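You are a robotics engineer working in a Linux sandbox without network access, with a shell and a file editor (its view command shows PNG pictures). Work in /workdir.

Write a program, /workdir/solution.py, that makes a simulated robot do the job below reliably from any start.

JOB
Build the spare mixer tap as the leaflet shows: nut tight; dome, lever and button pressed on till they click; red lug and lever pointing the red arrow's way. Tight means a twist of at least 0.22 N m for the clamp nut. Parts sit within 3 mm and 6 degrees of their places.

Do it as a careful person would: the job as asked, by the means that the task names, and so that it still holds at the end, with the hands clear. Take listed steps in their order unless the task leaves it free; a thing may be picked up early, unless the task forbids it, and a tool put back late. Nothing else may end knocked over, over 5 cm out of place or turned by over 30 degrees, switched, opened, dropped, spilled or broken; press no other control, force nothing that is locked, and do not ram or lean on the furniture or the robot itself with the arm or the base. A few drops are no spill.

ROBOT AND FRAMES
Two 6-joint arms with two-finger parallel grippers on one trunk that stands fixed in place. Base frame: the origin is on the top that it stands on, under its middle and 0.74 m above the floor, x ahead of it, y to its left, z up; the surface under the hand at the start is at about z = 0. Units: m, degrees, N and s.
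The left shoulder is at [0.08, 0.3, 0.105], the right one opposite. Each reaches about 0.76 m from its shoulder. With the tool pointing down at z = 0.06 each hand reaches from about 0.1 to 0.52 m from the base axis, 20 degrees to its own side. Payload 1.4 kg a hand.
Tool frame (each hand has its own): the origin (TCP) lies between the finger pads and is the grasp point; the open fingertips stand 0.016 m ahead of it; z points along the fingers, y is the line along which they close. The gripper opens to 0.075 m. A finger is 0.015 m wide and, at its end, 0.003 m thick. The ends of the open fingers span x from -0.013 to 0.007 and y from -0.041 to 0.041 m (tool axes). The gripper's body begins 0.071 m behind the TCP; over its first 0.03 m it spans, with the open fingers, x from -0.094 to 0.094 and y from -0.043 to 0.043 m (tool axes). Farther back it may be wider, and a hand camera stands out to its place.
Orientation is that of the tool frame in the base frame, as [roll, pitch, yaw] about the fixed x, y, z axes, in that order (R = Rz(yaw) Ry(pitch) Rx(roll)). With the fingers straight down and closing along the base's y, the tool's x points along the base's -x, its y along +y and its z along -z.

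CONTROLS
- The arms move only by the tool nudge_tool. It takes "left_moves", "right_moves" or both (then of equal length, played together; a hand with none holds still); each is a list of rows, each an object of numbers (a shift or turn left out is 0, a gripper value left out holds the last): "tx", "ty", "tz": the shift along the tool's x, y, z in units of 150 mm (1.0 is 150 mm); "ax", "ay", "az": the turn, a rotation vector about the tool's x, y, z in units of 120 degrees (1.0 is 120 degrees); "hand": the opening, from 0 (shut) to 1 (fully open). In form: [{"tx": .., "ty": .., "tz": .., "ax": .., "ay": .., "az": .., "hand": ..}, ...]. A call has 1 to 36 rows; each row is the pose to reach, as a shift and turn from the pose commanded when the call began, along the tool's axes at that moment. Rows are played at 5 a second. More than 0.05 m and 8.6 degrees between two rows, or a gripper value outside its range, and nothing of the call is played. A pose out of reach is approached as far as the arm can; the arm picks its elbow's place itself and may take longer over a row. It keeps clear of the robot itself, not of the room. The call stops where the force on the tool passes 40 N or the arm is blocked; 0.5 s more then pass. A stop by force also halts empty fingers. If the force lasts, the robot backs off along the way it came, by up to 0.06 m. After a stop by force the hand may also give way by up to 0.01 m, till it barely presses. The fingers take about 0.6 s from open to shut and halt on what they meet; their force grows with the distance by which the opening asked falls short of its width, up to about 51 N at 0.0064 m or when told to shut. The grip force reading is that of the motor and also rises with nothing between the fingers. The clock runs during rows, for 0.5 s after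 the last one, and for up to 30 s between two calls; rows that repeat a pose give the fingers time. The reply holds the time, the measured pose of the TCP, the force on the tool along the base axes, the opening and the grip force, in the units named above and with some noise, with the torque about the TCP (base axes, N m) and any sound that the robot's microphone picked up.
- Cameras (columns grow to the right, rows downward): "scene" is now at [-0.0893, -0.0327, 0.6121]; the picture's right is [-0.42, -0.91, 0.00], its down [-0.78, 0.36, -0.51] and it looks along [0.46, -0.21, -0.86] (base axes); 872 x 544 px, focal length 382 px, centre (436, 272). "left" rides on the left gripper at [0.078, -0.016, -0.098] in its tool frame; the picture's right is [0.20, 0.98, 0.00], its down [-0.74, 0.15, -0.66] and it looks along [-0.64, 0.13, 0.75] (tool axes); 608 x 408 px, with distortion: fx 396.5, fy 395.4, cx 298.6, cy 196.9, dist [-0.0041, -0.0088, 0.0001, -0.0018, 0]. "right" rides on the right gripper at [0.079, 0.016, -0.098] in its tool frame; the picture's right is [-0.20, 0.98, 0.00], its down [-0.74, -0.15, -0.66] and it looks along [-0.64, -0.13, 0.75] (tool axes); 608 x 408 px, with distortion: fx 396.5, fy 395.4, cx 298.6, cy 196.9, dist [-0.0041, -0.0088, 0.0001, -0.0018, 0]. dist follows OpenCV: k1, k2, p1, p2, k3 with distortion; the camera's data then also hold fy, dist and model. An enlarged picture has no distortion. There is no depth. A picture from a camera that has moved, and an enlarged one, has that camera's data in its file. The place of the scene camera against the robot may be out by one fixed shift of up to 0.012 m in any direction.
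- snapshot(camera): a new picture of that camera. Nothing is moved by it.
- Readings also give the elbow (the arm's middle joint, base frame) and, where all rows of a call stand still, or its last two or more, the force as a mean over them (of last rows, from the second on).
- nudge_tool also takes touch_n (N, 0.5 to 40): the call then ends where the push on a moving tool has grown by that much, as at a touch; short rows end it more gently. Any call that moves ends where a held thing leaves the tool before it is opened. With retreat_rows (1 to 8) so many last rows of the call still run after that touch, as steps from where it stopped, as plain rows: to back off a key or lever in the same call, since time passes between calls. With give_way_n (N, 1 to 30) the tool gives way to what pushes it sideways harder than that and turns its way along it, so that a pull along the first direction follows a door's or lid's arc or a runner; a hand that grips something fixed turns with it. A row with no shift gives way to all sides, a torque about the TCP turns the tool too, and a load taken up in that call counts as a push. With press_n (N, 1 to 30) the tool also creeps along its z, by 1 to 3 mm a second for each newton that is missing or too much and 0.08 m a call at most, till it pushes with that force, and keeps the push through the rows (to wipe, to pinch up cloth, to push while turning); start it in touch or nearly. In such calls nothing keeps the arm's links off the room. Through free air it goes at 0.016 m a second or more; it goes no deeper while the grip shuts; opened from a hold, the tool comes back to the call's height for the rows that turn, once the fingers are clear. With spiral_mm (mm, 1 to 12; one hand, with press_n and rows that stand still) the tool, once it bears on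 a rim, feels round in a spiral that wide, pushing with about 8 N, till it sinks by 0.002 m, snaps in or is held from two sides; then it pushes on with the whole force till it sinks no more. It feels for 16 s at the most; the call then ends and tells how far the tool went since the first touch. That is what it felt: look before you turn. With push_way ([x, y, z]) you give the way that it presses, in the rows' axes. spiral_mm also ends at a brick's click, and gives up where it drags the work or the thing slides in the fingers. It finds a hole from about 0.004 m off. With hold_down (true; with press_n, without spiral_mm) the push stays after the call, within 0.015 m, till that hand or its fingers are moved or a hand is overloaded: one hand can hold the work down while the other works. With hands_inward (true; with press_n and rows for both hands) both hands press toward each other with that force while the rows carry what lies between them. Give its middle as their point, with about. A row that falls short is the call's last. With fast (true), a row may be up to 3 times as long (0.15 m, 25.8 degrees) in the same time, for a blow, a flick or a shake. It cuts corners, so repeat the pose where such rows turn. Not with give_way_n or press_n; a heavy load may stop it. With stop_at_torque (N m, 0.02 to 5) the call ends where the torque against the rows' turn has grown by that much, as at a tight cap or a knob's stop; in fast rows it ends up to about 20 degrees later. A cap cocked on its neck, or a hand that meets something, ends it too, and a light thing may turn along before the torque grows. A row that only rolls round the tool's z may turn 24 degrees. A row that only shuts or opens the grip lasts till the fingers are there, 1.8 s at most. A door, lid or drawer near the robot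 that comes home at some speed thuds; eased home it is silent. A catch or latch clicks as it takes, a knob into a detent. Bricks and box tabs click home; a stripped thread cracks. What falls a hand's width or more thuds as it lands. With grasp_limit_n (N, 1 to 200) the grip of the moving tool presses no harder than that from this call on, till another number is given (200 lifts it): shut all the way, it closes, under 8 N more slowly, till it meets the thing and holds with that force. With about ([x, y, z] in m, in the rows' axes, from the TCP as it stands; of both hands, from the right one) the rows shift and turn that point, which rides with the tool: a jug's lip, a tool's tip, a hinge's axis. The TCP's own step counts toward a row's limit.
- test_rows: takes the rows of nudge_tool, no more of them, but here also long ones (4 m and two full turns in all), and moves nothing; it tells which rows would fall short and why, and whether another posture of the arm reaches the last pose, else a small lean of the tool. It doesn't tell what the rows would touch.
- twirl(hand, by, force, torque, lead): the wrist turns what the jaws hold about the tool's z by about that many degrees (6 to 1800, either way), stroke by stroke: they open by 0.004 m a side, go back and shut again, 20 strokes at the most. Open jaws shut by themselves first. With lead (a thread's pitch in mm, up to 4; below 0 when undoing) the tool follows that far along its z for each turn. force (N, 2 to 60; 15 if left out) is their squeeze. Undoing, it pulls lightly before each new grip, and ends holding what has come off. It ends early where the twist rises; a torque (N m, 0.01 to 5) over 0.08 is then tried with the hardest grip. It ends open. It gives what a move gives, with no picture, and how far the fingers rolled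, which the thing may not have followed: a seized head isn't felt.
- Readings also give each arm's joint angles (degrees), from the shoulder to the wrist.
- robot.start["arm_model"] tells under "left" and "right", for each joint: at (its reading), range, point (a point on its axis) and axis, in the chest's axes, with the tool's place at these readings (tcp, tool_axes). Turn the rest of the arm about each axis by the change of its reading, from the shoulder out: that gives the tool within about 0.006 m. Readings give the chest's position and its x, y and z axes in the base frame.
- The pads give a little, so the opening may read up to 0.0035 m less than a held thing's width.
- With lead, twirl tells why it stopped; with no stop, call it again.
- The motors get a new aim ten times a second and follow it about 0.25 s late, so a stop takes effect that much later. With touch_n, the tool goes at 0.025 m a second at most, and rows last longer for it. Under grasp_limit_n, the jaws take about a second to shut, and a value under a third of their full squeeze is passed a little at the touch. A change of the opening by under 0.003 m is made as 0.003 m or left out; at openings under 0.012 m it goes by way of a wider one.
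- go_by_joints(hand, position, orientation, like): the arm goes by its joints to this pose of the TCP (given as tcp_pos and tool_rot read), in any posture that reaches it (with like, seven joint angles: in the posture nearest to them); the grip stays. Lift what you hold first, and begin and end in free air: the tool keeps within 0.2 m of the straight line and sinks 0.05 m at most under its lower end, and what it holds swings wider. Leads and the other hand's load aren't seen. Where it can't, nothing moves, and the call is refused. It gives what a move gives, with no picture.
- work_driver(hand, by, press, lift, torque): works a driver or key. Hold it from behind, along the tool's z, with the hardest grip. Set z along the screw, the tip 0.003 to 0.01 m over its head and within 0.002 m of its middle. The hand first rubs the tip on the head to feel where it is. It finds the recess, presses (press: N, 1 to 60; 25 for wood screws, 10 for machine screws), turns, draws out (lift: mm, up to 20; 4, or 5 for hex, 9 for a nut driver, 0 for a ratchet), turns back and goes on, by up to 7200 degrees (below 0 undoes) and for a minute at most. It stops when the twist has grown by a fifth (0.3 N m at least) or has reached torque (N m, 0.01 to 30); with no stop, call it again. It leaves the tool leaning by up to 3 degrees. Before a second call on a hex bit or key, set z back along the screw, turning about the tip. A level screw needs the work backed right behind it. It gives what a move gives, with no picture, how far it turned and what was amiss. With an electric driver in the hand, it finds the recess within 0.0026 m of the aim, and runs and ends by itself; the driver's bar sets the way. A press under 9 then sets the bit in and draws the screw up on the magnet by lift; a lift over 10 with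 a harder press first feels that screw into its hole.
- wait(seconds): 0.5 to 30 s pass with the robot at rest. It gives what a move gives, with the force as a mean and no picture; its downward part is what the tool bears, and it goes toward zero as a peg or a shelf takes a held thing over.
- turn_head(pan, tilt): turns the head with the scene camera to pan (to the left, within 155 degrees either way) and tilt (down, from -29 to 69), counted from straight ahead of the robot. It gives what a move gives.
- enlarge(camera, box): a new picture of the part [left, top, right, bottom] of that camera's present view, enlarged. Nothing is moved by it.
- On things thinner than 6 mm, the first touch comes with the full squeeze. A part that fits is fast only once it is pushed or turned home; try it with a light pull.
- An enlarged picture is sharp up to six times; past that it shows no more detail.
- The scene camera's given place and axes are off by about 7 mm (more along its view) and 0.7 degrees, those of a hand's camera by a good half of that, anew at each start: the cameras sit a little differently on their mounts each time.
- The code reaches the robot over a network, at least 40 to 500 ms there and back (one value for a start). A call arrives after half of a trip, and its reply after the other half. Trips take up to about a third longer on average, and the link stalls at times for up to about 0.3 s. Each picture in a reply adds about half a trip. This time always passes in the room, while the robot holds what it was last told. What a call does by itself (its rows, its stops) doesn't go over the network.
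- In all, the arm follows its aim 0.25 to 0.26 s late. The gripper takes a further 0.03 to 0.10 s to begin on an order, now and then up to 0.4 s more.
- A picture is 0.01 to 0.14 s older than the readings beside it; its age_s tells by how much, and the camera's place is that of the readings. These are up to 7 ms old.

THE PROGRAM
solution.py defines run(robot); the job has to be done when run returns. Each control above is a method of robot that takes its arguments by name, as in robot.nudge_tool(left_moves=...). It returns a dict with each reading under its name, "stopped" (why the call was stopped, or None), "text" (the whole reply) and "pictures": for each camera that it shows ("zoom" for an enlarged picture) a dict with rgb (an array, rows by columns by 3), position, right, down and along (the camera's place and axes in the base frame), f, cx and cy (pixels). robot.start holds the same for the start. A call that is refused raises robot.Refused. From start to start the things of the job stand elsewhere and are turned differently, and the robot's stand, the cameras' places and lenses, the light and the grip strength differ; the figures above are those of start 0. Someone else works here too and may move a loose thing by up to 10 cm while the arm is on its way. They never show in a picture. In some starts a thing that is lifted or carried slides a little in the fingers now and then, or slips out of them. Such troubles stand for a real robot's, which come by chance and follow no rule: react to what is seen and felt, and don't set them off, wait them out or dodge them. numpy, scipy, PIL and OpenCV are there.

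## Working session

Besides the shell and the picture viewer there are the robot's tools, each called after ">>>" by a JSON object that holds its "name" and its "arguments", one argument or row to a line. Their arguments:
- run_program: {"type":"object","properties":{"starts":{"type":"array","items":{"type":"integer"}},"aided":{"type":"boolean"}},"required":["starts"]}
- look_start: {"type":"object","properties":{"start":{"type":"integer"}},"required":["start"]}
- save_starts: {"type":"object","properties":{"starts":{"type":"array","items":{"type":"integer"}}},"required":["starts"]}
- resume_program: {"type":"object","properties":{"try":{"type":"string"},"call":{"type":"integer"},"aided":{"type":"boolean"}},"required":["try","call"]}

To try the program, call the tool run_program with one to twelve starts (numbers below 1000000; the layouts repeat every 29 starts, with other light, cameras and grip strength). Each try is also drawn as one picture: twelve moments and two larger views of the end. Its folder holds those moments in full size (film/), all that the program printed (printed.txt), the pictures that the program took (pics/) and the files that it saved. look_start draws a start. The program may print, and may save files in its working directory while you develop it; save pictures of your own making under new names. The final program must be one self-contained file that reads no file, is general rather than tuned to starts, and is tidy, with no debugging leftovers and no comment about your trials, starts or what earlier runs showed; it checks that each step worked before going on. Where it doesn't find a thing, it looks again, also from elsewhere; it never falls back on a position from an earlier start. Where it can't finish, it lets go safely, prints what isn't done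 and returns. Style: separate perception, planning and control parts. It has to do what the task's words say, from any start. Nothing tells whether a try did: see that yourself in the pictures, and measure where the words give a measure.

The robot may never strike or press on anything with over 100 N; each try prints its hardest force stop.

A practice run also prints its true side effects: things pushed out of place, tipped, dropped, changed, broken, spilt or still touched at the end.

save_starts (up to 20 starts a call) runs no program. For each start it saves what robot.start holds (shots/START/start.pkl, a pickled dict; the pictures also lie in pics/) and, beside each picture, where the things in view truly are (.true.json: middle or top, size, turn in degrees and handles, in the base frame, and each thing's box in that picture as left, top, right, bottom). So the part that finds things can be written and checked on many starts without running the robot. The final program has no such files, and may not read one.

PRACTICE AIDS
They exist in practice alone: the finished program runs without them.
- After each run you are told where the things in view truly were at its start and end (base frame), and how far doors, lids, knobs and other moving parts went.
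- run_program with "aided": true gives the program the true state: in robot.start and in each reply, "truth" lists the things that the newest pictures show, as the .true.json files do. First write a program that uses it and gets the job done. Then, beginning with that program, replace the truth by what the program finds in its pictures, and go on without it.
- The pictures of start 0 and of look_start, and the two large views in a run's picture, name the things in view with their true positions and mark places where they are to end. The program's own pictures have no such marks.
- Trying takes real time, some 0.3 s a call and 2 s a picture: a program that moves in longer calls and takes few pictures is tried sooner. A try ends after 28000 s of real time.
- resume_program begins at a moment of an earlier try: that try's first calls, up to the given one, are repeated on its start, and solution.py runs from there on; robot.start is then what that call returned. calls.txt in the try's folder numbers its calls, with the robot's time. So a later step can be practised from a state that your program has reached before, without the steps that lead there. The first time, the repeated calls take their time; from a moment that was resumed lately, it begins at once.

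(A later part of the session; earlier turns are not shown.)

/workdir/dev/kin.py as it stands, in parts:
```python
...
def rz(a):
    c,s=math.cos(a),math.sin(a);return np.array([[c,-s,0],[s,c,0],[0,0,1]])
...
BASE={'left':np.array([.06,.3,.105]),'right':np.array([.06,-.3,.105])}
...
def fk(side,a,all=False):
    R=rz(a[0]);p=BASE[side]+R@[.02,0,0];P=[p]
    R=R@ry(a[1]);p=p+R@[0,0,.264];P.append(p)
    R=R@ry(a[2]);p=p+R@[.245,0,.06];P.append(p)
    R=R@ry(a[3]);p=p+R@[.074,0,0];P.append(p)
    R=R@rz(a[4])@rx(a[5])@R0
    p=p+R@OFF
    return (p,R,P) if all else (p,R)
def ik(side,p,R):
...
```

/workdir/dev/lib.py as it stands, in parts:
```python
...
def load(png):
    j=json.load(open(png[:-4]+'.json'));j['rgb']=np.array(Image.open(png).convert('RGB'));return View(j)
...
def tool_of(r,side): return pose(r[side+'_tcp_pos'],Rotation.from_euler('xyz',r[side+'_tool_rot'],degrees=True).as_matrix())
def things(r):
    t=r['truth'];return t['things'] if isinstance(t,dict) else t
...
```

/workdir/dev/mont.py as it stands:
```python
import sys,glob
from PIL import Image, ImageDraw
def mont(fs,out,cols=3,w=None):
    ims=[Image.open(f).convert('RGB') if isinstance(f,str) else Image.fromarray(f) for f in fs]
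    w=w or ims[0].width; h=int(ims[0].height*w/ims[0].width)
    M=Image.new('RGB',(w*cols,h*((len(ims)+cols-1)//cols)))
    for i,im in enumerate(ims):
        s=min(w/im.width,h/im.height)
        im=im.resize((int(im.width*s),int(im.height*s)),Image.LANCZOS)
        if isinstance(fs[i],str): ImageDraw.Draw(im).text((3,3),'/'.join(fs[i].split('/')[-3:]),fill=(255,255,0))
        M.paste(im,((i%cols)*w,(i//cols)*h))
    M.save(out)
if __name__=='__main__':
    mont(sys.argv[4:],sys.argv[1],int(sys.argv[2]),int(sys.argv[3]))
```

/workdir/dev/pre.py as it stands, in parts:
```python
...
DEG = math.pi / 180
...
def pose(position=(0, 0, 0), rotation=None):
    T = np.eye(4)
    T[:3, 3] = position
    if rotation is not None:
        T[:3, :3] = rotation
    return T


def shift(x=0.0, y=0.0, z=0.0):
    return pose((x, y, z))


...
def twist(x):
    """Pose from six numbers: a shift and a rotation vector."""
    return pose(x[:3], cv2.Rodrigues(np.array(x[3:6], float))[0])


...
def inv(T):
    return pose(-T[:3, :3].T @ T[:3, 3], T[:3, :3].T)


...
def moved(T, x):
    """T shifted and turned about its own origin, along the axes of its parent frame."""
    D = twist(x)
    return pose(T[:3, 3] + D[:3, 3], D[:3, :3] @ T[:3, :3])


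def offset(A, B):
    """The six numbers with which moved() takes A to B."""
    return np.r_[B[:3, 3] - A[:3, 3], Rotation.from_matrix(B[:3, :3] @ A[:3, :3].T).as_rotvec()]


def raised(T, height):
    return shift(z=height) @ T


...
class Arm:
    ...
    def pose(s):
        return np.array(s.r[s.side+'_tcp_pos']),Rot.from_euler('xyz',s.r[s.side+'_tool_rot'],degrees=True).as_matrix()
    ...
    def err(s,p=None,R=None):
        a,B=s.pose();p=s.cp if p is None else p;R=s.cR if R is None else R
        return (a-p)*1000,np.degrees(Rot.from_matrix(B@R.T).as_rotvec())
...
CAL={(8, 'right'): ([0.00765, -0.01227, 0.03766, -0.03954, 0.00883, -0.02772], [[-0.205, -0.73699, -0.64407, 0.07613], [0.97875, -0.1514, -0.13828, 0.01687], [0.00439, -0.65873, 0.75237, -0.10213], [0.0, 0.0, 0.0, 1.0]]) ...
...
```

```bash
cd /workdir/dev; cat > v.py <<'E'
from lib import *
for st in (8,11,19):
    L=pickle.load(open(f'../runs/005_start{st}/log.pkl','rb'))
    out=[]
    for e in L:
        try: b=[t for t in things(e['r']) if t['name']=='mixer tap body']
        except KeyError: b=[]
        if b and (not out or out[-1][1]!=(b[0]['centre'],b[0]['yaw'])): out.append((e.get('side'),(b[0]['centre'],b[0]['yaw'])))
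    print(st,out,L[1].keys())
for st in range(29):
    th=json.load(open(f'../shots/{st}/pics/000_scene.true.json'))['things']
    print(st,[(t['name'][:5],t['centre'][:2],t['yaw']) for t in th if t['name'] in('leaflet','mixer tap body','plate rest')])
E
python3 v.py; tail -5 ../runs/005_start19/printed.txt; ls ../runs/005_start19; tail -5 ../runs/005_start19/calls.txt
```

```text
8 [(None, ([0.269, 0.002, 0.064], -90.0))] dict_keys(['cp', 'cR', 'r', 'pic', 'side'])
11 [(None, ([0.186, 0.009, 0.064], 87.0))] dict_keys(['cp', 'cR', 'r', 'pic', 'side'])
19 [(None, ([0.344, 0.004, 0.064], -72.0))] dict_keys(['cp', 'cR', 'r', 'pic', 'side'])
0 [('mixer', [0.318, -0.182], -88.0), ('leafl', [0.539, -0.115], -94.0), ('plate', [0.24, 0.112], -93.0)]
1 [('mixer', [0.329, 0.231], -81.0), ('leafl', [0.604, 0.27], -90.0), ('plate', [0.285, 0.514], -84.0)]
2 [('mixer', [0.381, 0.193], -96.0), ('leafl', [0.605, 0.282], -90.0), ('plate', [0.261, 0.5], -109.0)]
3 [('mixer', [0.315, 0.135], -83.0), ('plate', [0.328, 0.438], -96.0), ('leafl', [0.575, 0.193], -90.0)]
4 [('mixer', [0.31, 0.16], -90.0), ('plate', [0.331, 0.462], -86.0), ('leafl', [0.604, 0.22], -90.0)]
5 [('mixer', [0.31, 0.21], -90.0), ('leafl', [0.604, 0.27], -90.0), ('plate', [0.238, 0.523], -76.0)]
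6 [('mixer', [0.321, -0.16], 88.0), ('plate', [0.337, 0.143], -86.0)]
7 [('mixer', [0.309, 0.129], -89.0), ('plate', [0.284, 0.439], -105.0), ('leafl', [0.595, 0.187], -87.0)]
8 [('mixer', [0.269, 0.002], -90.0), ('plate', [0.257, 0.345], -94.0), ('leafl', [0.554, 0.07], -90.0)]
9 [('mixer', [0.312, -0.134], 173.0), ('plate', [0.266, 0.104], -112.0)]
10 [('mixer', [0.297, 0.086], -154.0), ('leafl', [0.586, 0.217], -90.0), ('plate', [0.25, 0.431], -78.0)]
11 [('mixer', [0.186, 0.009], 87.0), ('plate', [0.293, 0.342], -63.0), ('leafl', [0.605, 0.083], -91.0)]
12 [('mixer', [0.25, -0.042], -94.0), ('plate', [0.248, 0.253], -90.0), ('leafl', [0.551, 0.008], -91.0)]
13 [('mixer', [0.312, 0.227], -88.0), ('leafl', [0.604, 0.27], -90.0), ('plate', [0.303, 0.526], -101.0)]
14 [('mixer', [0.318, 0.235], 86.0), ('leafl', [0.604, 0.27], -90.0), ('plate', [0.35, 0.538], -79.0)]
15 [('mixer', [0.306, 0.028], -92.0), ('plate', [0.329, 0.319], -96.0), ('leafl', [0.59, 0.142], -89.0)]
16 [('mixer', [0.254, 0.195], -144.0), ('plate', [0.563, 0.337], -126.0), ('leafl', [0.618, -0.024], -135.0)]
17 [('mixer', [0.245, 0.022], 141.0), ('plate', [0.303, 0.336], -70.0), ('leafl', [0.582, 0.122], -85.0)]
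18 [('mixer', [0.311, 0.197], -95.0), ('leafl', [0.555, 0.352], -87.0), ('plate', [0.245, 0.508], -111.0)]
19 [('mixer', [0.344, 0.004], -72.0), ('plate', [0.273, 0.299], -95.0), ('leafl', [0.594, 0.059], -89.0)]
20 [('mixer', [0.233, 0.055], -5.0), ('plate', [0.282, 0.321], -104.0), ('leafl', [0.571, 0.093], -91.0)]
21 [('mixer', [0.319, 0.027], -96.0), ('plate', [0.264, 0.332], -99.0), ('leafl', [0.604, 0.07], -90.0)]
22 [('mixer', [0.282, 0.014], -38.0), ('plate', [0.278, 0.331], -102.0), ('leafl', [0.591, 0.148], -88.0)]
23 [('mixer', [0.315, 0.107], -99.0), ('leafl', [0.575, 0.228], -89.0), ('plate', [0.244, 0.428], -88.0)]
24 [('mixer', [0.32, 0.121], 94.0), ('plate', [0.369, 0.428], -106.0), ('leafl', [0.604, 0.17], -90.0)]
25 [('mixer', [0.308, -0.183], -86.0), ('plate', [0.256, 0.112], -65.0)]
26 [('mixer', [0.268, 0.072], -87.0), ('plate', [0.259, 0.369], -62.0), ('leafl', [0.539, 0.134], -87.0)]
27 [('mixer', [0.33, 0.197], -95.0), ('leafl', [0.602, 0.265], -90.0), ('plate', [0.258, 0.481], -105.0)]
28 [('mixer', [0.308, 0.118], -88.0), ('plate', [0.279, 0.423], -109.0), ('leafl', [0.595, 0.16], -88.0)]
calls.txt
film
film.png
log.pkl
pics
printed.txt
solution.py
73 124.2 s nudge_tool
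74 124.7 s snapshot
75 127.2 s nudge_tool
76 127.6 s snapshot
77 130.6 s nudge_tool
```

```bash
cd /workdir/dev; cat > v.py <<'E'
from lib import *
import kin
DATA=pickle.load(open('/tmp/caldata.pkl','rb'))
exec(open('cal.txt').read())
for (st,side),(X,mx,mi,obs,B) in DATA.items():
    if st==8:continue
    print(st,side)
    for a,g,T,inf in obs:
        p,R=kin.fk(side,a+CAL[st,side][0]);o=offset(B,pose(p,R)@np.array(CAL[st,side][1])@T)
        print('  ',np.degrees(a).round(0),(o[:3]*1e3).round(1),(o[3:]/DEG).round(2))
E
python3 v.py
```

```text
11 right
   [ 31. -37.  30.  76.  21. -12.] [-1.2 -1.4 -6.7] [-0.95  1.43 -0.13]
   [ 69.   5.  -2.  73.  -7. 106.] [ 0.6 -0.   3.9] [-0.46  0.27  0.01]
   [ 68. -13.  13.  76.  -3.  12.] [0.7 0.2 0.8] [-0.14 -0.12  0.21]
   [ 72. -26.  14.  83. -10. -21.] [ 2.9  0.9 -0.3] [0.33 0.03 0.26]
   [ 69. -18.  10.  78.  -5. -19.] [ 0.3  0.1 -0.2] [ 0.26  0.34 -0.06]
   [ 52. -33.  21.  79.   3. -12.] [ 2.3 -0.7 -3.7] [-0.47  0.59 -0.38]
   [ 61. -10.  12.  76.   4.   2.] [-1.6 -0.1  0.3] [-0.38  0.19  0.04]
   [ 76. -25.  25.  68. -13.  -9.] [0.1 1.2 0.1] [0.56 0.02 0.  ]
   [ 72.  -2.   6.  76. -14. -33.] [-1.2  0.5  1.7] [ 0.53 -0.1   0.25]
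   [ 48. -21.  14.  80.  13.  15.] [ 1.7 -1.9 -2.6] [-0.92  0.61 -0.24]
   [ 69. -22.  21.  73.   0.   7.] [ 1.6 -0.9 -0.1] [-0.14  0.02  0.07]
   [ 63. -28.  25.  77.   8. -43.] [ 0.7 -4.3 -2.8] [-0.39  0.4   0.12]
   [ 79.  -7.   3.  83. -12.   8.] [1.8 1.3 3.1] [ 0.44 -0.3   0.13]
   [ 51.  -6.   4.  82.   7. -12.] [-1.5  0.4 -0.9] [-0.68  0.5   0.09]
   [ 67.  10.  -9.  82.  -8. -47.] [-3.9  1.   2.7] [ 0.26 -0.05  0.58]
   [ 61. -17.  11.  74.  -4. -43.] [-1.7  0.9 -0.9] [ 0.35  0.52 -0.06]
   [ 82.   9.  -6.  75. -22. 114.] [-0.1  1.5  6.7] [0.31 0.04 0.09]
   [77. -1.  1. 78. -2.  3.] [-0.7 -1.   3.2] [ 0.17 -0.04  0.07]
11 left
   [-23. -29.  24.  83. -23.  30.] [-0.3  1.   1.1] [-0.03  0.07 -0.05]
   [-57. -28.  22.  72. -12.  -3.] [ 1.  -1.8  1.3] [-0.04 -0.39 -0.03]
   [-48. -19.  15.  74.  -8.  55.] [-0.2 -0.3  0.4] [ 0.03 -0.14 -0.14]
   [-36. -32.  27.  71. -14.  65.] [ 0.2 -0.   1.1] [-0.04  0.    0.12]
   [-44.  -8.   6.  81. -13.  38.] [-0.8  0.3 -0.8] [-0.12  0.12  0.05]
   [-31.  -6.   8.  80. -20.  68.] [-0.6  1.4 -0.7] [-0.29  0.06  0.12]
   [-68.  -8.  10.  78.   2. -93.] [-1.2  2.2 -0.8] [-0.02  0.21 -0.06]
   [-63.  -9.  13.  67.   2.  50.] [ 0.4 -0.  -0.3] [ 0.11 -0.1   0.04]
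   [-79.  -9.   7.  80.  17.  23.] [ 0.6 -0.6  0.5] [ 0.13 -0.1  -0.01]
   [-66. -12.  12.  76.  -3.  20.] [-1.1 -2.2  0.1] [-0.26  0.04 -0.02]
   [-48. -21.  18.  79. -11.  21.] [-1.1 -1.4  0.6] [-0.27  0.16 -0.08]
   [-37. -24.  14.  82. -12.  65.] [0.6 0.9 0.3] [ 0.1  -0.07  0.02]
   [-61. -13.  12.  73.  -8. -34.] [ 1.  -0.7 -0.1] [-0.13 -0.01  0.09]
   [-54.  -8.  10.  82. -16. -29.] [-0.9  0.9 -0.9] [-0.25  0.1   0.1 ]
   [-82.  -9.   8.  83.  19. -18.] [-0.2 -0.4  0.2] [ 0.11 -0.15 -0.2 ]
   [-65. -14.   9.  80.   5.  19.] [ 0.8 -0.6  0.5] [-0.07  0.08  0.11]
   [-66.   1.   3.  77.   9.  19.] [ 0.   1.3 -1.7] [ 0.17 -0.15 -0.06]
   [-56. -19.  10.  81.   4.  50.] [ 1.6  0.8 -0. ] [ 0.18 -0.09  0.15]
19 right
   [ 42.  13. -12.  80.  10.  -9.] [-0.7  0.1  0.5] [-0.07  0.03  0.07]
   [ 32.  10.  -8.  72.  11. -52.] [ 0.3 -0.   0.2] [ 0.13  0.   -0.17]
   [ 37.  16. -18.  82.   8. -36.] [-0.3  0.7 -0.1] [-0.08 -0.07  0.11]
   [ 67.   9. -16.  77. -17.  78.] [-0.2  1.   1.7] [ 0.19 -0.03  0.04]
   [ 58. -14.  12.  72. -12.  60.] [ 1.3 -1.4 -0.8] [-0.08  0.05 -0.24]
   [ 59.  -3.   0.  72. -10.  14.] [ 0.1 -0.  -0.1] [-0.16 -0.04  0.18]
   [ 18.   0.  -6.  79.  18. -61.] [-0.1  1.  -0.3] [0.18 0.17 0.03]
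   [ 56.  21. -22.  81. -16. -37.] [0.1 0.2 0.8] [ 0.01 -0.2  -0.09]
   [48. 10. -9. 78. -9.  0.] [0.1 0.  0.5] [-0.03 -0.1   0.09]
   [ 61.  15. -17.  82. -15. 109.] [-0.2  0.3  1.4] [0.05 0.05 0.08]
   [57.  1.  1. 68. -2.  8.] [-0.3 -0.3  0.1] [-0.11 -0.08  0.05]
   [57. -9. 11. 64. -5. 63.] [ 0.2 -0.5 -0. ] [ 0.09  0.23 -0.24]
   [ 42. -26.  15.  81.   3. -55.] [ 1.1 -0.3 -1.6] [-0.    0.06  0.02]
   [ 29.  -1.  -3.  81.  16. -71.] [-0.4 -0.1 -0.2] [0.12 0.22 0.01]
   [ 55.  -8.   5.  79. -17.   4.] [ 0.7 -1.  -1.2] [-0.19 -0.13  0.04]
   [ 47.  25. -27.  80.  -1.  78.] [-0.8  0.9  1.1] [-0.03  0.27  0.07]
   [ 66.   5.  -8.  72. -17.  67.] [ 0.9 -0.1  1. ] [ 0.1  -0.08 -0.07]
   [ 41. -13.  11.  73.   8. -52.] [-0.2 -0.7 -0.8] [ 0.03  0.27 -0.04]
19 left
   [-73.  14. -18.  83.  17. -22.] [ 2.  -0.4  6.1] [-0.75 -0.71 -0.22]
   [-35. -12.   5.  80. -13.  14.] [-0.2  0.4 -4.2] [ 0.27  0.63 -0.05]
   [-67.   4.  -6.  76.  16. -49.] [1.1 0.4 2.9] [-0.23 -0.38 -0.13]
   [-35.  -5.   5.  79. -15. -37.] [-0.7  1.2 -3. ] [ 1.05  0.88 -0.15]
   [-69.   8.  -7.  78.  19.  -5.] [ 0.6 -0.5  5. ] [-0.89 -0.64 -0.23]
   [-45.  -1.  -4.  80.   1. -22.] [ 1.  -0.8  0.1] [0.26 0.22 0.07]
   [-51. -17.   8.  77.   3. -30.] [ 4.3  1.6 -3.1] [0.27 0.11 0.04]
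   [-53.   5.  -3.  73.   7. -10.] [-0.4 -0.8  2.6] [-0.15 -0.25  0.13]
   [-65.  -4.   1.  80.  11.  23.] [3.4 2.3 2.1] [-0.73 -0.45 -0.38]
   [-44.  -8.   9.  71.  -4.  43.] [-1.6  0.4 -2.2] [-0.42  0.46 -0.22]
   [-29. -14.  11.  77. -19.   3.] [-1.5 -0.  -5.5] [ 0.63  0.95 -0.21]
   [-58. -12.  12.  62.  10. -59.] [-0.3  0.3 -1.9] [-0.18  0.48  0.13]
   [ -66.   14.  -16.   79.   22. -108.] [ 0.5 -2.4  5.8] [-0.23  0.06 -0.02]
   [-47. -11.  11.  74.  -5.  45.] [-0.1  2.7 -2.9] [-0.22  0.29 -0.24]
   [-31.  10.  -9.  82. -11.  14.] [-0.6 -3.7  1.4] [0.51 0.51 0.1 ]
   [-49.   1.   1.  71.   4.  61.] [-0.7 -1.2  0.4] [-0.89  0.18 -0.17]
   [-43. -15.  12.  72.  -2.  10.] [ 0.2  0.3 -3.5] [-0.02  0.32  0.08]
   [-42.  16. -19.  82.  -9. -32.] [-2.4 -1.7  4.4] [ 0.94  0.54 -0.01]
```

View /workdir/runs/005_start19/film.png

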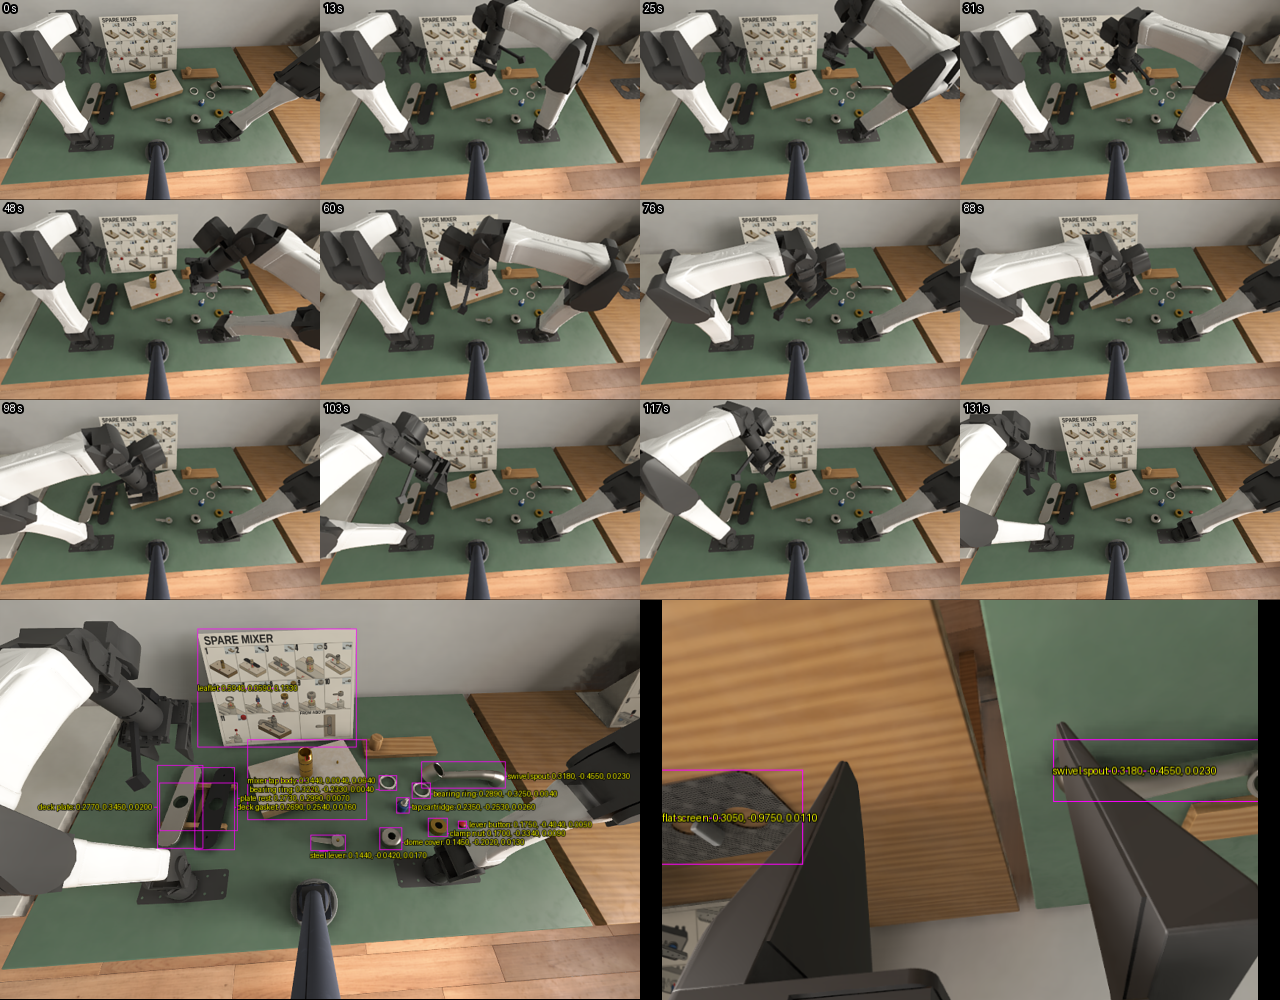

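```bash
cd /workdir/dev; cat > brdz2.py <<'E'
from lib import *
import kin
from scipy.optimize import least_squares
DATA=pickle.load(open('/tmp/caldata.pkl','rb'))
def fkT(side,a):
    p,R=kin.fk(side,a);return pose(p,R)
for use in ((1,0,0,0),(1,1,0,0),(1,0,1,0),(0,0,1,0),(1,1,0,1)):
 print('base,grav,gain,backlash',use)
 for (st,side),(X,mx,mi,obs,B) in DATA.items():
    Lm=np.linalg.cholesky(np.linalg.inv(np.linalg.inv(mi)+np.diag([.0005**2]*3+[.005**2]*3))).T
    Bp=raised(B,.0043);Q=np.array([o[0] for o in obs]);D=np.sign(np.diff(Q,axis=0,prepend=Q[:1]))
    def res(x):
        out=[]
        for (a,g,T,inf),d in zip(obs,D):
            C=shift(*(x[12:15]*use[0]))@fkT(side,a+x[:6]+use[1]*x[15:21]*g+use[2]*x[21:27]*(a-Q.mean(0))+use[3]*x[27:33]*d)@moved(X,x[6:12])
            o=offset(Bp,C@T);out.append(o/np.r_[[.0007]*3,[.002]*3])
        return np.r_[np.ravel(out),Lm@(x[6:12]-mx),x[:6]/.04,x[12:15]/.02,x[15:21]/.01,x[21:27]/.03,x[27:]/.005]
    x=least_squares(res,np.r_[np.zeros(6),mx,np.zeros(21)],loss='soft_l1').x;r=res(x)[:6*len(obs)].reshape(-1,6)
    print(' ',st,side,(r[:,:3].std(0)*.7).round(1),(r[:,3:].std(0)*.002/DEG).round(2),'off',(x[:6]/DEG).round(1),'base',(x[12:15]*1e3).round(1),(x[16:21]/DEG).round(2) if use[1] else '',(x[21:27]*100).round(1) if use[2] else '',(x[27:]/DEG).round(2) if use[3] else '')
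E
python3 brdz2.py
```

```text
base,grav,gain,backlash (1, 0, 0, 0)
  8 right [0.8 0.8 0.6] [0.13 0.15 0.15] off [-0.3  0.1 -0.1 -0.8  0.7 -2.2] base [-4.7 -0.2 -1.2]   
  8 left [1.  0.9 0.9] [0.11 0.09 0.15] off [ 0.4  0.1  0.2 -1.1  1.6  1.9] base [-7.9 -4.1  0.7]   
  11 right [0.8 1.4 1.2] [0.2  0.16 0.18] off [-0.1  0.6  0.1 -3.8 -0.9 -1.1] base [-19.2  -1.2   1.5]   
  11 left [0.7 0.7 0.4] [0.11 0.16 0.1 ] off [ 0.4  0.3 -0.1  2.6  2.8 -1.8] base [ 4.8 -3.6 -2.4]   
  19 right [0.5 0.5 0.5] [0.12 0.09 0.12] off [ 0.8  0.1  0.  -1.1 -3.1  2.1] base [-4.4  0.7  1.2]   
  19 left [0.7 0.9 0.6] [0.11 0.12 0.1 ] off [ 0.6  0.4 -0.4 -5.2 -0.5  3.7] base [-27.3  -0.8   2.5]   
base,grav,gain,backlash (1, 1, 0, 0)
  8 right [0.8 0.8 0.6] [0.11 0.13 0.15] off [-0.3 -0.1  0.2 -0.6  0.7 -2.2] base [-4.   0.7 -1.7] [-0.   -0.06  0.04  1.    0.02]  
  8 left [0.8 0.7 0.8] [0.12 0.1  0.15] off [ 0.4 -0.3  0.4 -0.7  1.5  1.8] base [-6.5 -5.3 -0.5] [ 0.02 -0.05 -0.04  1.26 -0.05]  
  11 right [0.9 1.1 1.1] [0.15 0.16 0.18] off [ 0.1  0.1 -1.4 -4.  -1.  -0.9] base [-18.   -0.8   2.2] [ 0.05  0.35  0.09 -0.6  -0.  ]  
  11 left [0.6 0.6 0.4] [0.11 0.13 0.1 ] off [ 0.4 -0.1 -0.1  2.5  2.8 -1.7] base [ 5.6 -4.8 -1.7] [0.04 0.05 0.33 0.91 0.01]  
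  19 right [0.4 0.5 0.4] [0.08 0.07 0.12] off [ 0.7 -0.5 -0.3 -1.1 -3.1  2.1] base [-3.4  2.1  1.2] [0.04 0.12 0.28 0.68 0.03]  
  19 left [0.7 0.9 0.6] [0.1  0.12 0.1 ] off [ 0.5 -0.  -1.1 -5.  -0.4  3.7] base [-26.3  -1.5   2. ] [ 0.03  0.14  0.07  0.31 -0.  ]  
base,grav,gain,backlash (1, 0, 1, 0)
  8 right [0.8 0.7 0.6] [0.11 0.13 0.15] off [-0.3 -0.  -0.2 -0.6  0.7 -2.2] base [-4.2  0.5 -1.7]  [-0.3 -0.1 -0.   0.2 -1.1 -0.1] 
  8 left [0.7 0.6 0.8] [0.12 0.11 0.14] off [ 0.4 -0.2  0.6 -1.1  1.6  1.8] base [-6.6 -5.   1.5]  [-0.3  0.7  0.7  0.3 -1.4 -0.1] 
  11 right [1.  1.1 1.1] [0.15 0.15 0.17] off [ 0.2  0.5  0.  -3.7 -1.  -0.8] base [-18.   -1.2   0.9]  [-0.2  0.3 -0.4 -1.5  0.6 -0. ] 
  11 left [0.6 0.7 0.4] [0.11 0.13 0.09] off [ 0.4  0.3 -0.7  3.2  2.8 -1.7] base [ 5.5 -4.7 -4.5]  [-0.2 -0.3 -0.6 -1.1 -0.9  0. ] 
  19 right [0.4 0.4 0.4] [0.07 0.07 0.12] off [ 0.7 -0.1 -0.5 -0.3 -3.1  2.1] base [-2.9  2.5 -2. ]  [-0.  -0.1 -0.6 -1.4 -0.8  0. ] 
  19 left [0.6 0.8 0.6] [0.12 0.11 0.1 ] off [ 0.5  0.2 -0.7 -4.7 -0.4  3.6] base [-26.   -1.5   0.5]  [-0.2 -0.4 -0.8 -1.1 -0.5 -0.1] 
base,grav,gain,backlash (0, 0, 1, 0)
  8 right [0.8 0.6 0.6] [0.11 0.16 0.16] off [ 0.3 -0.5  0.6 -0.9  0.7 -1.4] base [ 0.  0. -0.]  [-0.1  0.2  0.1  0.2 -1.3 -0. ] 
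  8 left [1.1 0.6 0.8] [0.28 0.14 0.14] off [-0.9 -0.4  0.3 -0.9  1.7 -0.2] base [-0. -0.  0.]  [-0.3  0.6 -0.1 -0.7 -1.6 -0.1] 
  11 right [1.6 1.1 1.5] [0.44 0.26 0.18] off [ 3.  -1.   1.  -2.9 -1.5  2.1] base [ 0. -0. -0.]  [-0.1  2.2 -0.8 -3.4 -0.6  0.1] 
  11 left [0.8 1.1 0.5] [0.15 0.14 0.1 ] off [ 0.7  1.3 -0.4  2.   2.8 -1.2] base [-0.  0. -0.]  [-0.7 -1.2 -0.3 -0.8 -0.3 -0.1] 
  19 right [0.6 0.4 0.5] [0.09 0.1  0.12] off [ 1.3 -0.2  0.1 -0.7 -3.1  2.8] base [0. 0. 0.]  [ 0.  -0.  -0.6 -1.  -0.8  0. ] 
  19 left [1.6 1.2 0.8] [0.59 0.33 0.18] off [-2.7 -2.5  1.7 -4.   0.1  0.3] base [0. 0. 0.]  [ 0.2  2.6 -1.6 -3.8 -2.1  0.1] 
base,grav,gain,backlash (1, 1, 0, 1)
  8 right [0.6 0.4 0.5] [0.1  0.09 0.11] off [-0.2  0.1  0.  -0.6  0.7 -2. ] base [-4.  -0.5 -1.6] [-0.   -0.06 -0.02  0.36  0.01]  [-0.14 -0.06 -0.03  0.   -0.14 -0.06]
  8 left [0.5 0.6 0.8] [0.1  0.08 0.11] off [ 0.5  0.1  1.1 -0.7  1.5  2. ] base [-8.1 -4.6 -0.8] [ 0.02 -0.24 -0.04  0.5  -0.08]  [-0.12 -0.08 -0.03 -0.04 -0.07 -0.04]
  11 right [0.9 1.1 1. ] [0.16 0.12 0.13] off [ 0.2  0.  -1.3 -4.  -1.1 -0.8] base [-17.7  -0.9   2.3] [ 0.09  0.32  0.12 -0.66 -0.05]  [-0.08 -0.15 -0.06  0.02 -0.06 -0.1 ]
  11 left [0.6 0.6 0.3] [0.09 0.13 0.09] off [ 0.2 -0.2 -0.3  2.5  2.8 -1.9] base [ 6.3 -4.6 -1.4] [0.06 0.1  0.36 0.84 0.02]  [-0.05 -0.06 -0.03 -0.   -0.04 -0.01]
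  19 right [0.4 0.4 0.4] [0.07 0.07 0.11] off [ 0.8 -0.5  0.1 -1.3 -3.1  2.2] base [-3.3  1.6  1.6] [0.05 0.06 0.3  0.81 0.05]  [-0.05 -0.06 -0.02 -0.   -0.02 -0.01]
  19 left [0.6 0.8 0.6] [0.1  0.12 0.1 ] off [ 0.6 -0.1 -1.3 -4.6 -0.4  3.7] base [-25.9  -2.2   0.5] [ 0.04  0.12 -0.08 -0.1  -0.  ]  [ 0.02 -0.    0.01 -0.05 -0.06 -0.01]
```

```bash
cd /workdir/dev; cat > brdz3.py <<'E'
from lib import *
import kin
from scipy.optimize import least_squares
DATA=pickle.load(open('/tmp/caldata.pkl','rb'))
def fkT(side,a):
    p,R=kin.fk(side,a);return pose(p,R)
for mode in ('base','pre','radial','tilt'):
 print(mode)
 for (st,side),(X,mx,mi,obs,B) in DATA.items():
    Lm=np.linalg.cholesky(np.linalg.inv(np.linalg.inv(mi)+np.diag([.0005**2]*3+[.005**2]*3))).T
    Bp=raised(B,.0043);Q=np.array([o[0] for o in obs]);D=np.sign(np.diff(Q,axis=0,prepend=Q[:1]))
    def res(x):
        out=[]
        for (a,g,T,inf),d in zip(obs,D):
            dq=x[:6]+x[15:21]*g+x[21:27]*d
            if mode=='pre':
                p,R=kin.fk(side,a);W=fkT(side,kin.ik(side,p+x[12:15],R)+dq)
            else: W=shift(*x[12:15])@fkT(side,a+dq)
            if mode=='radial':W=shift(*(kin.rz(a[0])@[x[27],x[28],0]))@W
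            if mode=='tilt':W=pose(kin.BASE[side])@twist([0,0,0,x[27],x[28],0])@pose(-kin.BASE[side])@W
            o=offset(Bp,W@moved(X,x[6:12])@T);out.append(o/np.r_[[.0007]*3,[.002]*3])
        return np.r_[np.ravel(out),Lm@(x[6:12]-mx),x[:6]/.04,x[12:15]/.02,x[15:21]/[.01,.002,.002,.01,.01,.01],x[21:27]/.005,x[27:]/.02]
    x=least_squares(res,np.r_[np.zeros(6),mx,np.zeros(17)],loss='soft_l1').x;r=res(x)[:6*len(obs)].reshape(-1,6)
    print(' ',st,side,(r[:,:3].std(0)*.7).round(1),(r[:,3:].std(0)*.002/DEG).round(2),'off',(x[:6]/DEG).round(1),'base',(x[12:15]*1e3).round(1),(x[27:]*1e3).round(1))
E
python3 brdz3.py
```

```text
base
  8 right [0.6 0.4 0.5] [0.1  0.09 0.11] off [-0.2  0.1 -0.2 -0.6  0.7 -2. ] base [-4.  -0.5 -1.8] [0. 0.]
  8 left [0.4 0.6 0.8] [0.1  0.08 0.11] off [ 0.5  0.1 -0.1 -0.6  1.5  2. ] base [-8.  -4.6 -1.3] [0. 0.]
  11 right [0.8 1.1 1. ] [0.16 0.12 0.13] off [ 0.2  0.1  0.1 -4.2 -1.  -0.9] base [-17.9  -1.1   2.8] [0. 0.]
  11 left [0.6 0.6 0.3] [0.09 0.13 0.09] off [ 0.2 -0.2  0.1  2.4  2.8 -1.9] base [ 6.2 -4.6 -1.2] [0. 0.]
  19 right [0.4 0.4 0.4] [0.07 0.07 0.11] off [ 0.8 -0.5  0.4 -1.3 -3.1  2.2] base [-3.3  1.6  1.8] [0. 0.]
  19 left [0.6 0.8 0.6] [0.1  0.11 0.1 ] off [ 0.6 -0.1 -0.7 -4.7 -0.4  3.8] base [-26.   -2.1   1. ] [0. 0.]
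pre
  8 right [0.6 0.4 0.5] [0.1  0.09 0.11] off [-0.2  0.1 -0.3 -0.6  0.7 -2. ] base [-4.1 -0.5 -1.7] [0. 0.]
  8 left [0.4 0.6 0.8] [0.1  0.08 0.11] off [ 0.5  0.2 -0.4 -0.2  1.5  2. ] base [-7.8 -4.7 -2.5] [0. 0.]
  11 right [0.7 1.  1. ] [0.15 0.08 0.15] off [ 0.2 -0.   0.2 -4.2 -1.3 -1. ] base [-17.6  -0.7   3. ] [0. 0.]
  11 left [0.6 0.6 0.3] [0.09 0.12 0.09] off [ 0.1 -0.2 -0.1  2.7  2.9 -2. ] base [ 6.7 -4.8 -2.4] [0. 0.]
  19 right [0.4 0.4 0.4] [0.07 0.07 0.11] off [ 0.8 -0.4  0.2 -1.2 -3.1  2.2] base [-3.3  1.6  1.5] [0. 0.]
  19 left [0.6 0.7 0.6] [0.06 0.08 0.1 ] off [ 0.5 -0.2 -0.7 -4.7  0.   3.8] base [-25.4  -1.7   0.8] [0. 0.]
radial
  8 right [0.5 0.3 0.6] [0.1  0.09 0.11] off [-0.2 -0.1 -0.2 -0.4  0.7 -2.1] base [-3.2 -1.8 -2.3] [1.7 1.6]
  8 left [0.4 0.5 0.9] [0.1  0.07 0.11] off [ 0.5  0.   0.3 -0.9  1.5  2.1] base [-7.1 -3.7  0.4] [-0.1 -1.9]
  11 right [0.7 0.7 1. ] [0.16 0.13 0.13] off [ 0.2  0.3 -0.6 -3.6 -1.1 -0.9] base [-13.4  -2.5   0.4] [-0.6  5.1]
  11 left [0.5 0.6 0.4] [0.1  0.12 0.09] off [ 0.2 -0.  -0.4  2.9  2.9 -1.9] base [ 7.2 -3.6 -3.4] [ 0.2 -1.6]
  19 right [0.4 0.4 0.4] [0.07 0.07 0.11] off [ 0.8 -0.6  0.3 -1.2 -3.1  2.2] base [-3.2  1.1  1.3] [0.7 0.4]
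  19 left [0.4 0.5 0.6] [0.09 0.12 0.1 ] off [ 0.6  0.1 -0.9 -4.5 -0.4  3.8] base [-23.1  -0.3   0.2] [-0.8 -3.9]
tilt
  8 right [0.4 0.3 0.3] [0.08 0.06 0.08] off [ 0.1  0.1  0.1 -0.8  1.1 -1.6] base [-1.1 -2.2 -0.6] [-4.6 -9.4]
  8 left [0.4 0.3 0.3] [0.05 0.07 0.1 ] off [ 0.1  0.2  0.4 -1.3  1.2  1.8] base [-5.6 -2.9  1.4] [  1.1 -13.6]
  11 right [0.4 0.4 0.2] [0.08 0.11 0.07] off [ 0.7  0.3  0.1 -3.6 -0.   0. ] base [-10.3  -2.6   1.2] [ -4.6 -24.5]
  11 left [0.5 0.5 0.2] [0.08 0.1  0.09] off [-0.1  0.1 -0.3  3.1  2.5 -2.2] base [ 8.7 -3.5 -4. ] [ 4.1 -9.1]
  19 right [0.4 0.4 0.3] [0.06 0.07 0.11] off [ 0.9 -0.6  0.4 -1.2 -2.9  2.3] base [-2.3  0.7  1.9] [-6.1 -0.4]
  19 left [0.5 0.5 0.3] [0.08 0.09 0.11] off [ 0.1 -0.1 -0.1 -5.  -0.8  3.2] base [-22.1   0.5   2.4] [  5.7 -10.5]
```

```bash
cd /workdir/dev
cat > v.py <<'E'
from lib import *
import kin
for st in (8,11,19):
    L=pickle.load(open(f'../runs/005_start{st}/log.pkl','rb'))
    for side in('right','left'):
        E=[e for e in L[1:] if e['side']==side]
        qc=np.array([kin.ik(side,e['cp'],e['cR']) for e in E]);T=[tool_of(e['r'],side) for e in E];qr=np.array([kin.ik(side,t[:3,3],t[:3,:3]) for t in T])
        d=np.sign(np.diff(qc,axis=0));err=(qr-qc)[1:]/DEG
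        print(st,side)
        print('  pos',[('%.2f±%.2f'%(err[d[:,j]>0,j].mean(),err[d[:,j]>0,j].std())) for j in range(6)])
        print('  neg',[('%.2f±%.2f'%(err[d[:,j]<0,j].mean(),err[d[:,j]<0,j].std())) for j in range(6)])
print(L[5]['r']['text']);print({k:v for k,v in L[5]['pic'].items() if k!='rgb'})
d=pickle.load(open('../shots/6/start.pkl','rb'));print({k:v for k,v in d.items() if k not in('pictures','text','arm_model')})
E
python3 v.py
```

```text
8 right
  pos ['-0.04±0.21', '-0.24±0.18', '-0.18±0.22', '-0.32±0.16', '-0.28±0.18', '-0.23±0.22']
  neg ['0.12±0.20', '0.23±0.17', '0.24±0.25', '0.10±0.16', '0.23±0.14', '0.21±0.12']
8 left
  pos ['-0.02±0.11', '-0.02±0.14', '-0.28±0.33', '-0.23±0.11', '-0.29±0.28', '-0.24±0.23']
  neg ['0.09±0.42', '0.28±0.29', '-0.05±0.28', '0.33±0.18', '0.26±0.16', '0.27±0.43']
11 right
  pos ['-0.11±0.14', '-0.13±0.24', '0.04±0.12', '-0.31±0.10', '-0.35±0.17', '-0.02±0.29']
  neg ['0.17±0.30', '0.10±0.19', '0.31±0.24', '0.07±0.19', '0.31±0.11', '0.18±0.24']
11 left
  pos ['-0.18±0.17', '-0.23±0.16', '-0.30±0.27', '-0.16±0.17', '-0.17±0.12', '-0.05±0.20']
  neg ['0.29±0.13', '0.25±0.20', '0.11±0.16', '0.32±0.19', '0.25±0.18', '0.19±0.19']
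19 right
  pos ['0.00±0.09', '-0.29±0.11', '-0.10±0.18', '-0.20±0.32', '-0.32±0.18', '-0.14±0.16']
  neg ['0.20±0.15', '0.18±0.16', '0.27±0.28', '0.14±0.15', '0.24±0.10', '0.29±0.16']
19 left
  pos ['-0.25±0.11', '-0.22±0.10', '-0.21±0.15', '-0.14±0.18', '-0.35±0.16', '-0.36±0.17']
  neg ['0.13±0.15', '0.20±0.14', '0.27±0.15', '0.10±0.15', '0.42±0.14', '0.22±0.13']
time_s: 19.6
left_tcp_pos: [0.3977, 0.2961, 0.1177]
left_tool_rot: [-179.6, -1.0, -179.9]
left_force: [0.2, 0.5, -0.3]
left_moment: [-0.01, 0.02, 0.01]
left_opening: 0.075
left_gripper_force: 0.1
left_joint angles: [0.4, 25.6, 0.0, 74.9, 80.5, 89.6, 0.5]
left_elbow: [0.1941, 0.2991, 0.343]
right_tcp_pos: [0.1951, -0.0744, 0.1947]
right_tool_rot: [167.2, 20.0, 173.6]
right_force: [0.1, 1.0, 1.3]
right_moment: [0.0, -0.03, -0.04]
right_opening: 0.075
right_gripper_force: 0.1
right_joint angles: [58.4, -14.1, 0.0, 101.7, 72.0, 102.0, 60.4]
right_elbow: [0.0372, -0.3379, 0.3611]
right joints allow a turn about the tool's z of: [50.0, -190.0]
chest position: [0.0, 0.0001, 0.1051]
chest axes: [[1.0, 0.0, 0.0], [0.0, 1.0, 0.0], [0.0, 0.0, 1.0]]
head pan, tilt: [-3.1, 59.6]
{'position': array([ 0.0872, -0.0682,  0.2611]), 'right': array([0.2224, 0.9364, 0.2716]), 'down': array([ 0.4509, -0.3457,  0.8229]), 'along': array([ 0.8644, -0.0606, -0.4991]), 'f': 396.5, 'cx': 298.6, 'cy': 196.9, 'fy': 395.4, 'dist': array([-0.0041, -0.0088,  0.0001, -0.0018,  0.    ]), 'model': 'radial', 'age_s': 0.044}
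{'stopped': None, 'time_s': 0.0, 'left_tcp_pos': [0.3981, 0.2993, 0.1085], 'left_tool_rot': [-179.1, -1.0, -179.5], 'left_force': [-0.6, -0.8, 0.0], 'left_moment': [-0.03, 0.02, 0.01], 'left_opening': 0.075, 'left_gripper_force': 0.0, 'left_joint angles': [-0.3, 25.6, 0.0, 77.1, 78.3, 89.1, 0.1], 'left_elbow': [0.1941, 0.301, 0.343], 'right_tcp_pos': [0.1878, -0.6314, 0.1211], 'right_tool_rot': [-178.5, 0.0, 179.7], 'right_force': [0.5, 0.2, 0.3], 'right_moment': [0.0, 0.02, -0.02], 'right_opening': 0.075, 'right_gripper_force': 0.1, 'right_joint angles': [-62.3, 21.3, 0.0, 80.1, 77.2, 90.8, -62.0], 'right_elbow': [0.114, -0.4029, 0.351], 'chest position': [0.0, 0.0, 0.1049], 'chest axes': [[1.0, 0.0, 0.0], [0.0, 1.0, 0.0], [0.0, 0.0, 1.0]], 'head pan, tilt': [-22.0, 57.2]}
```

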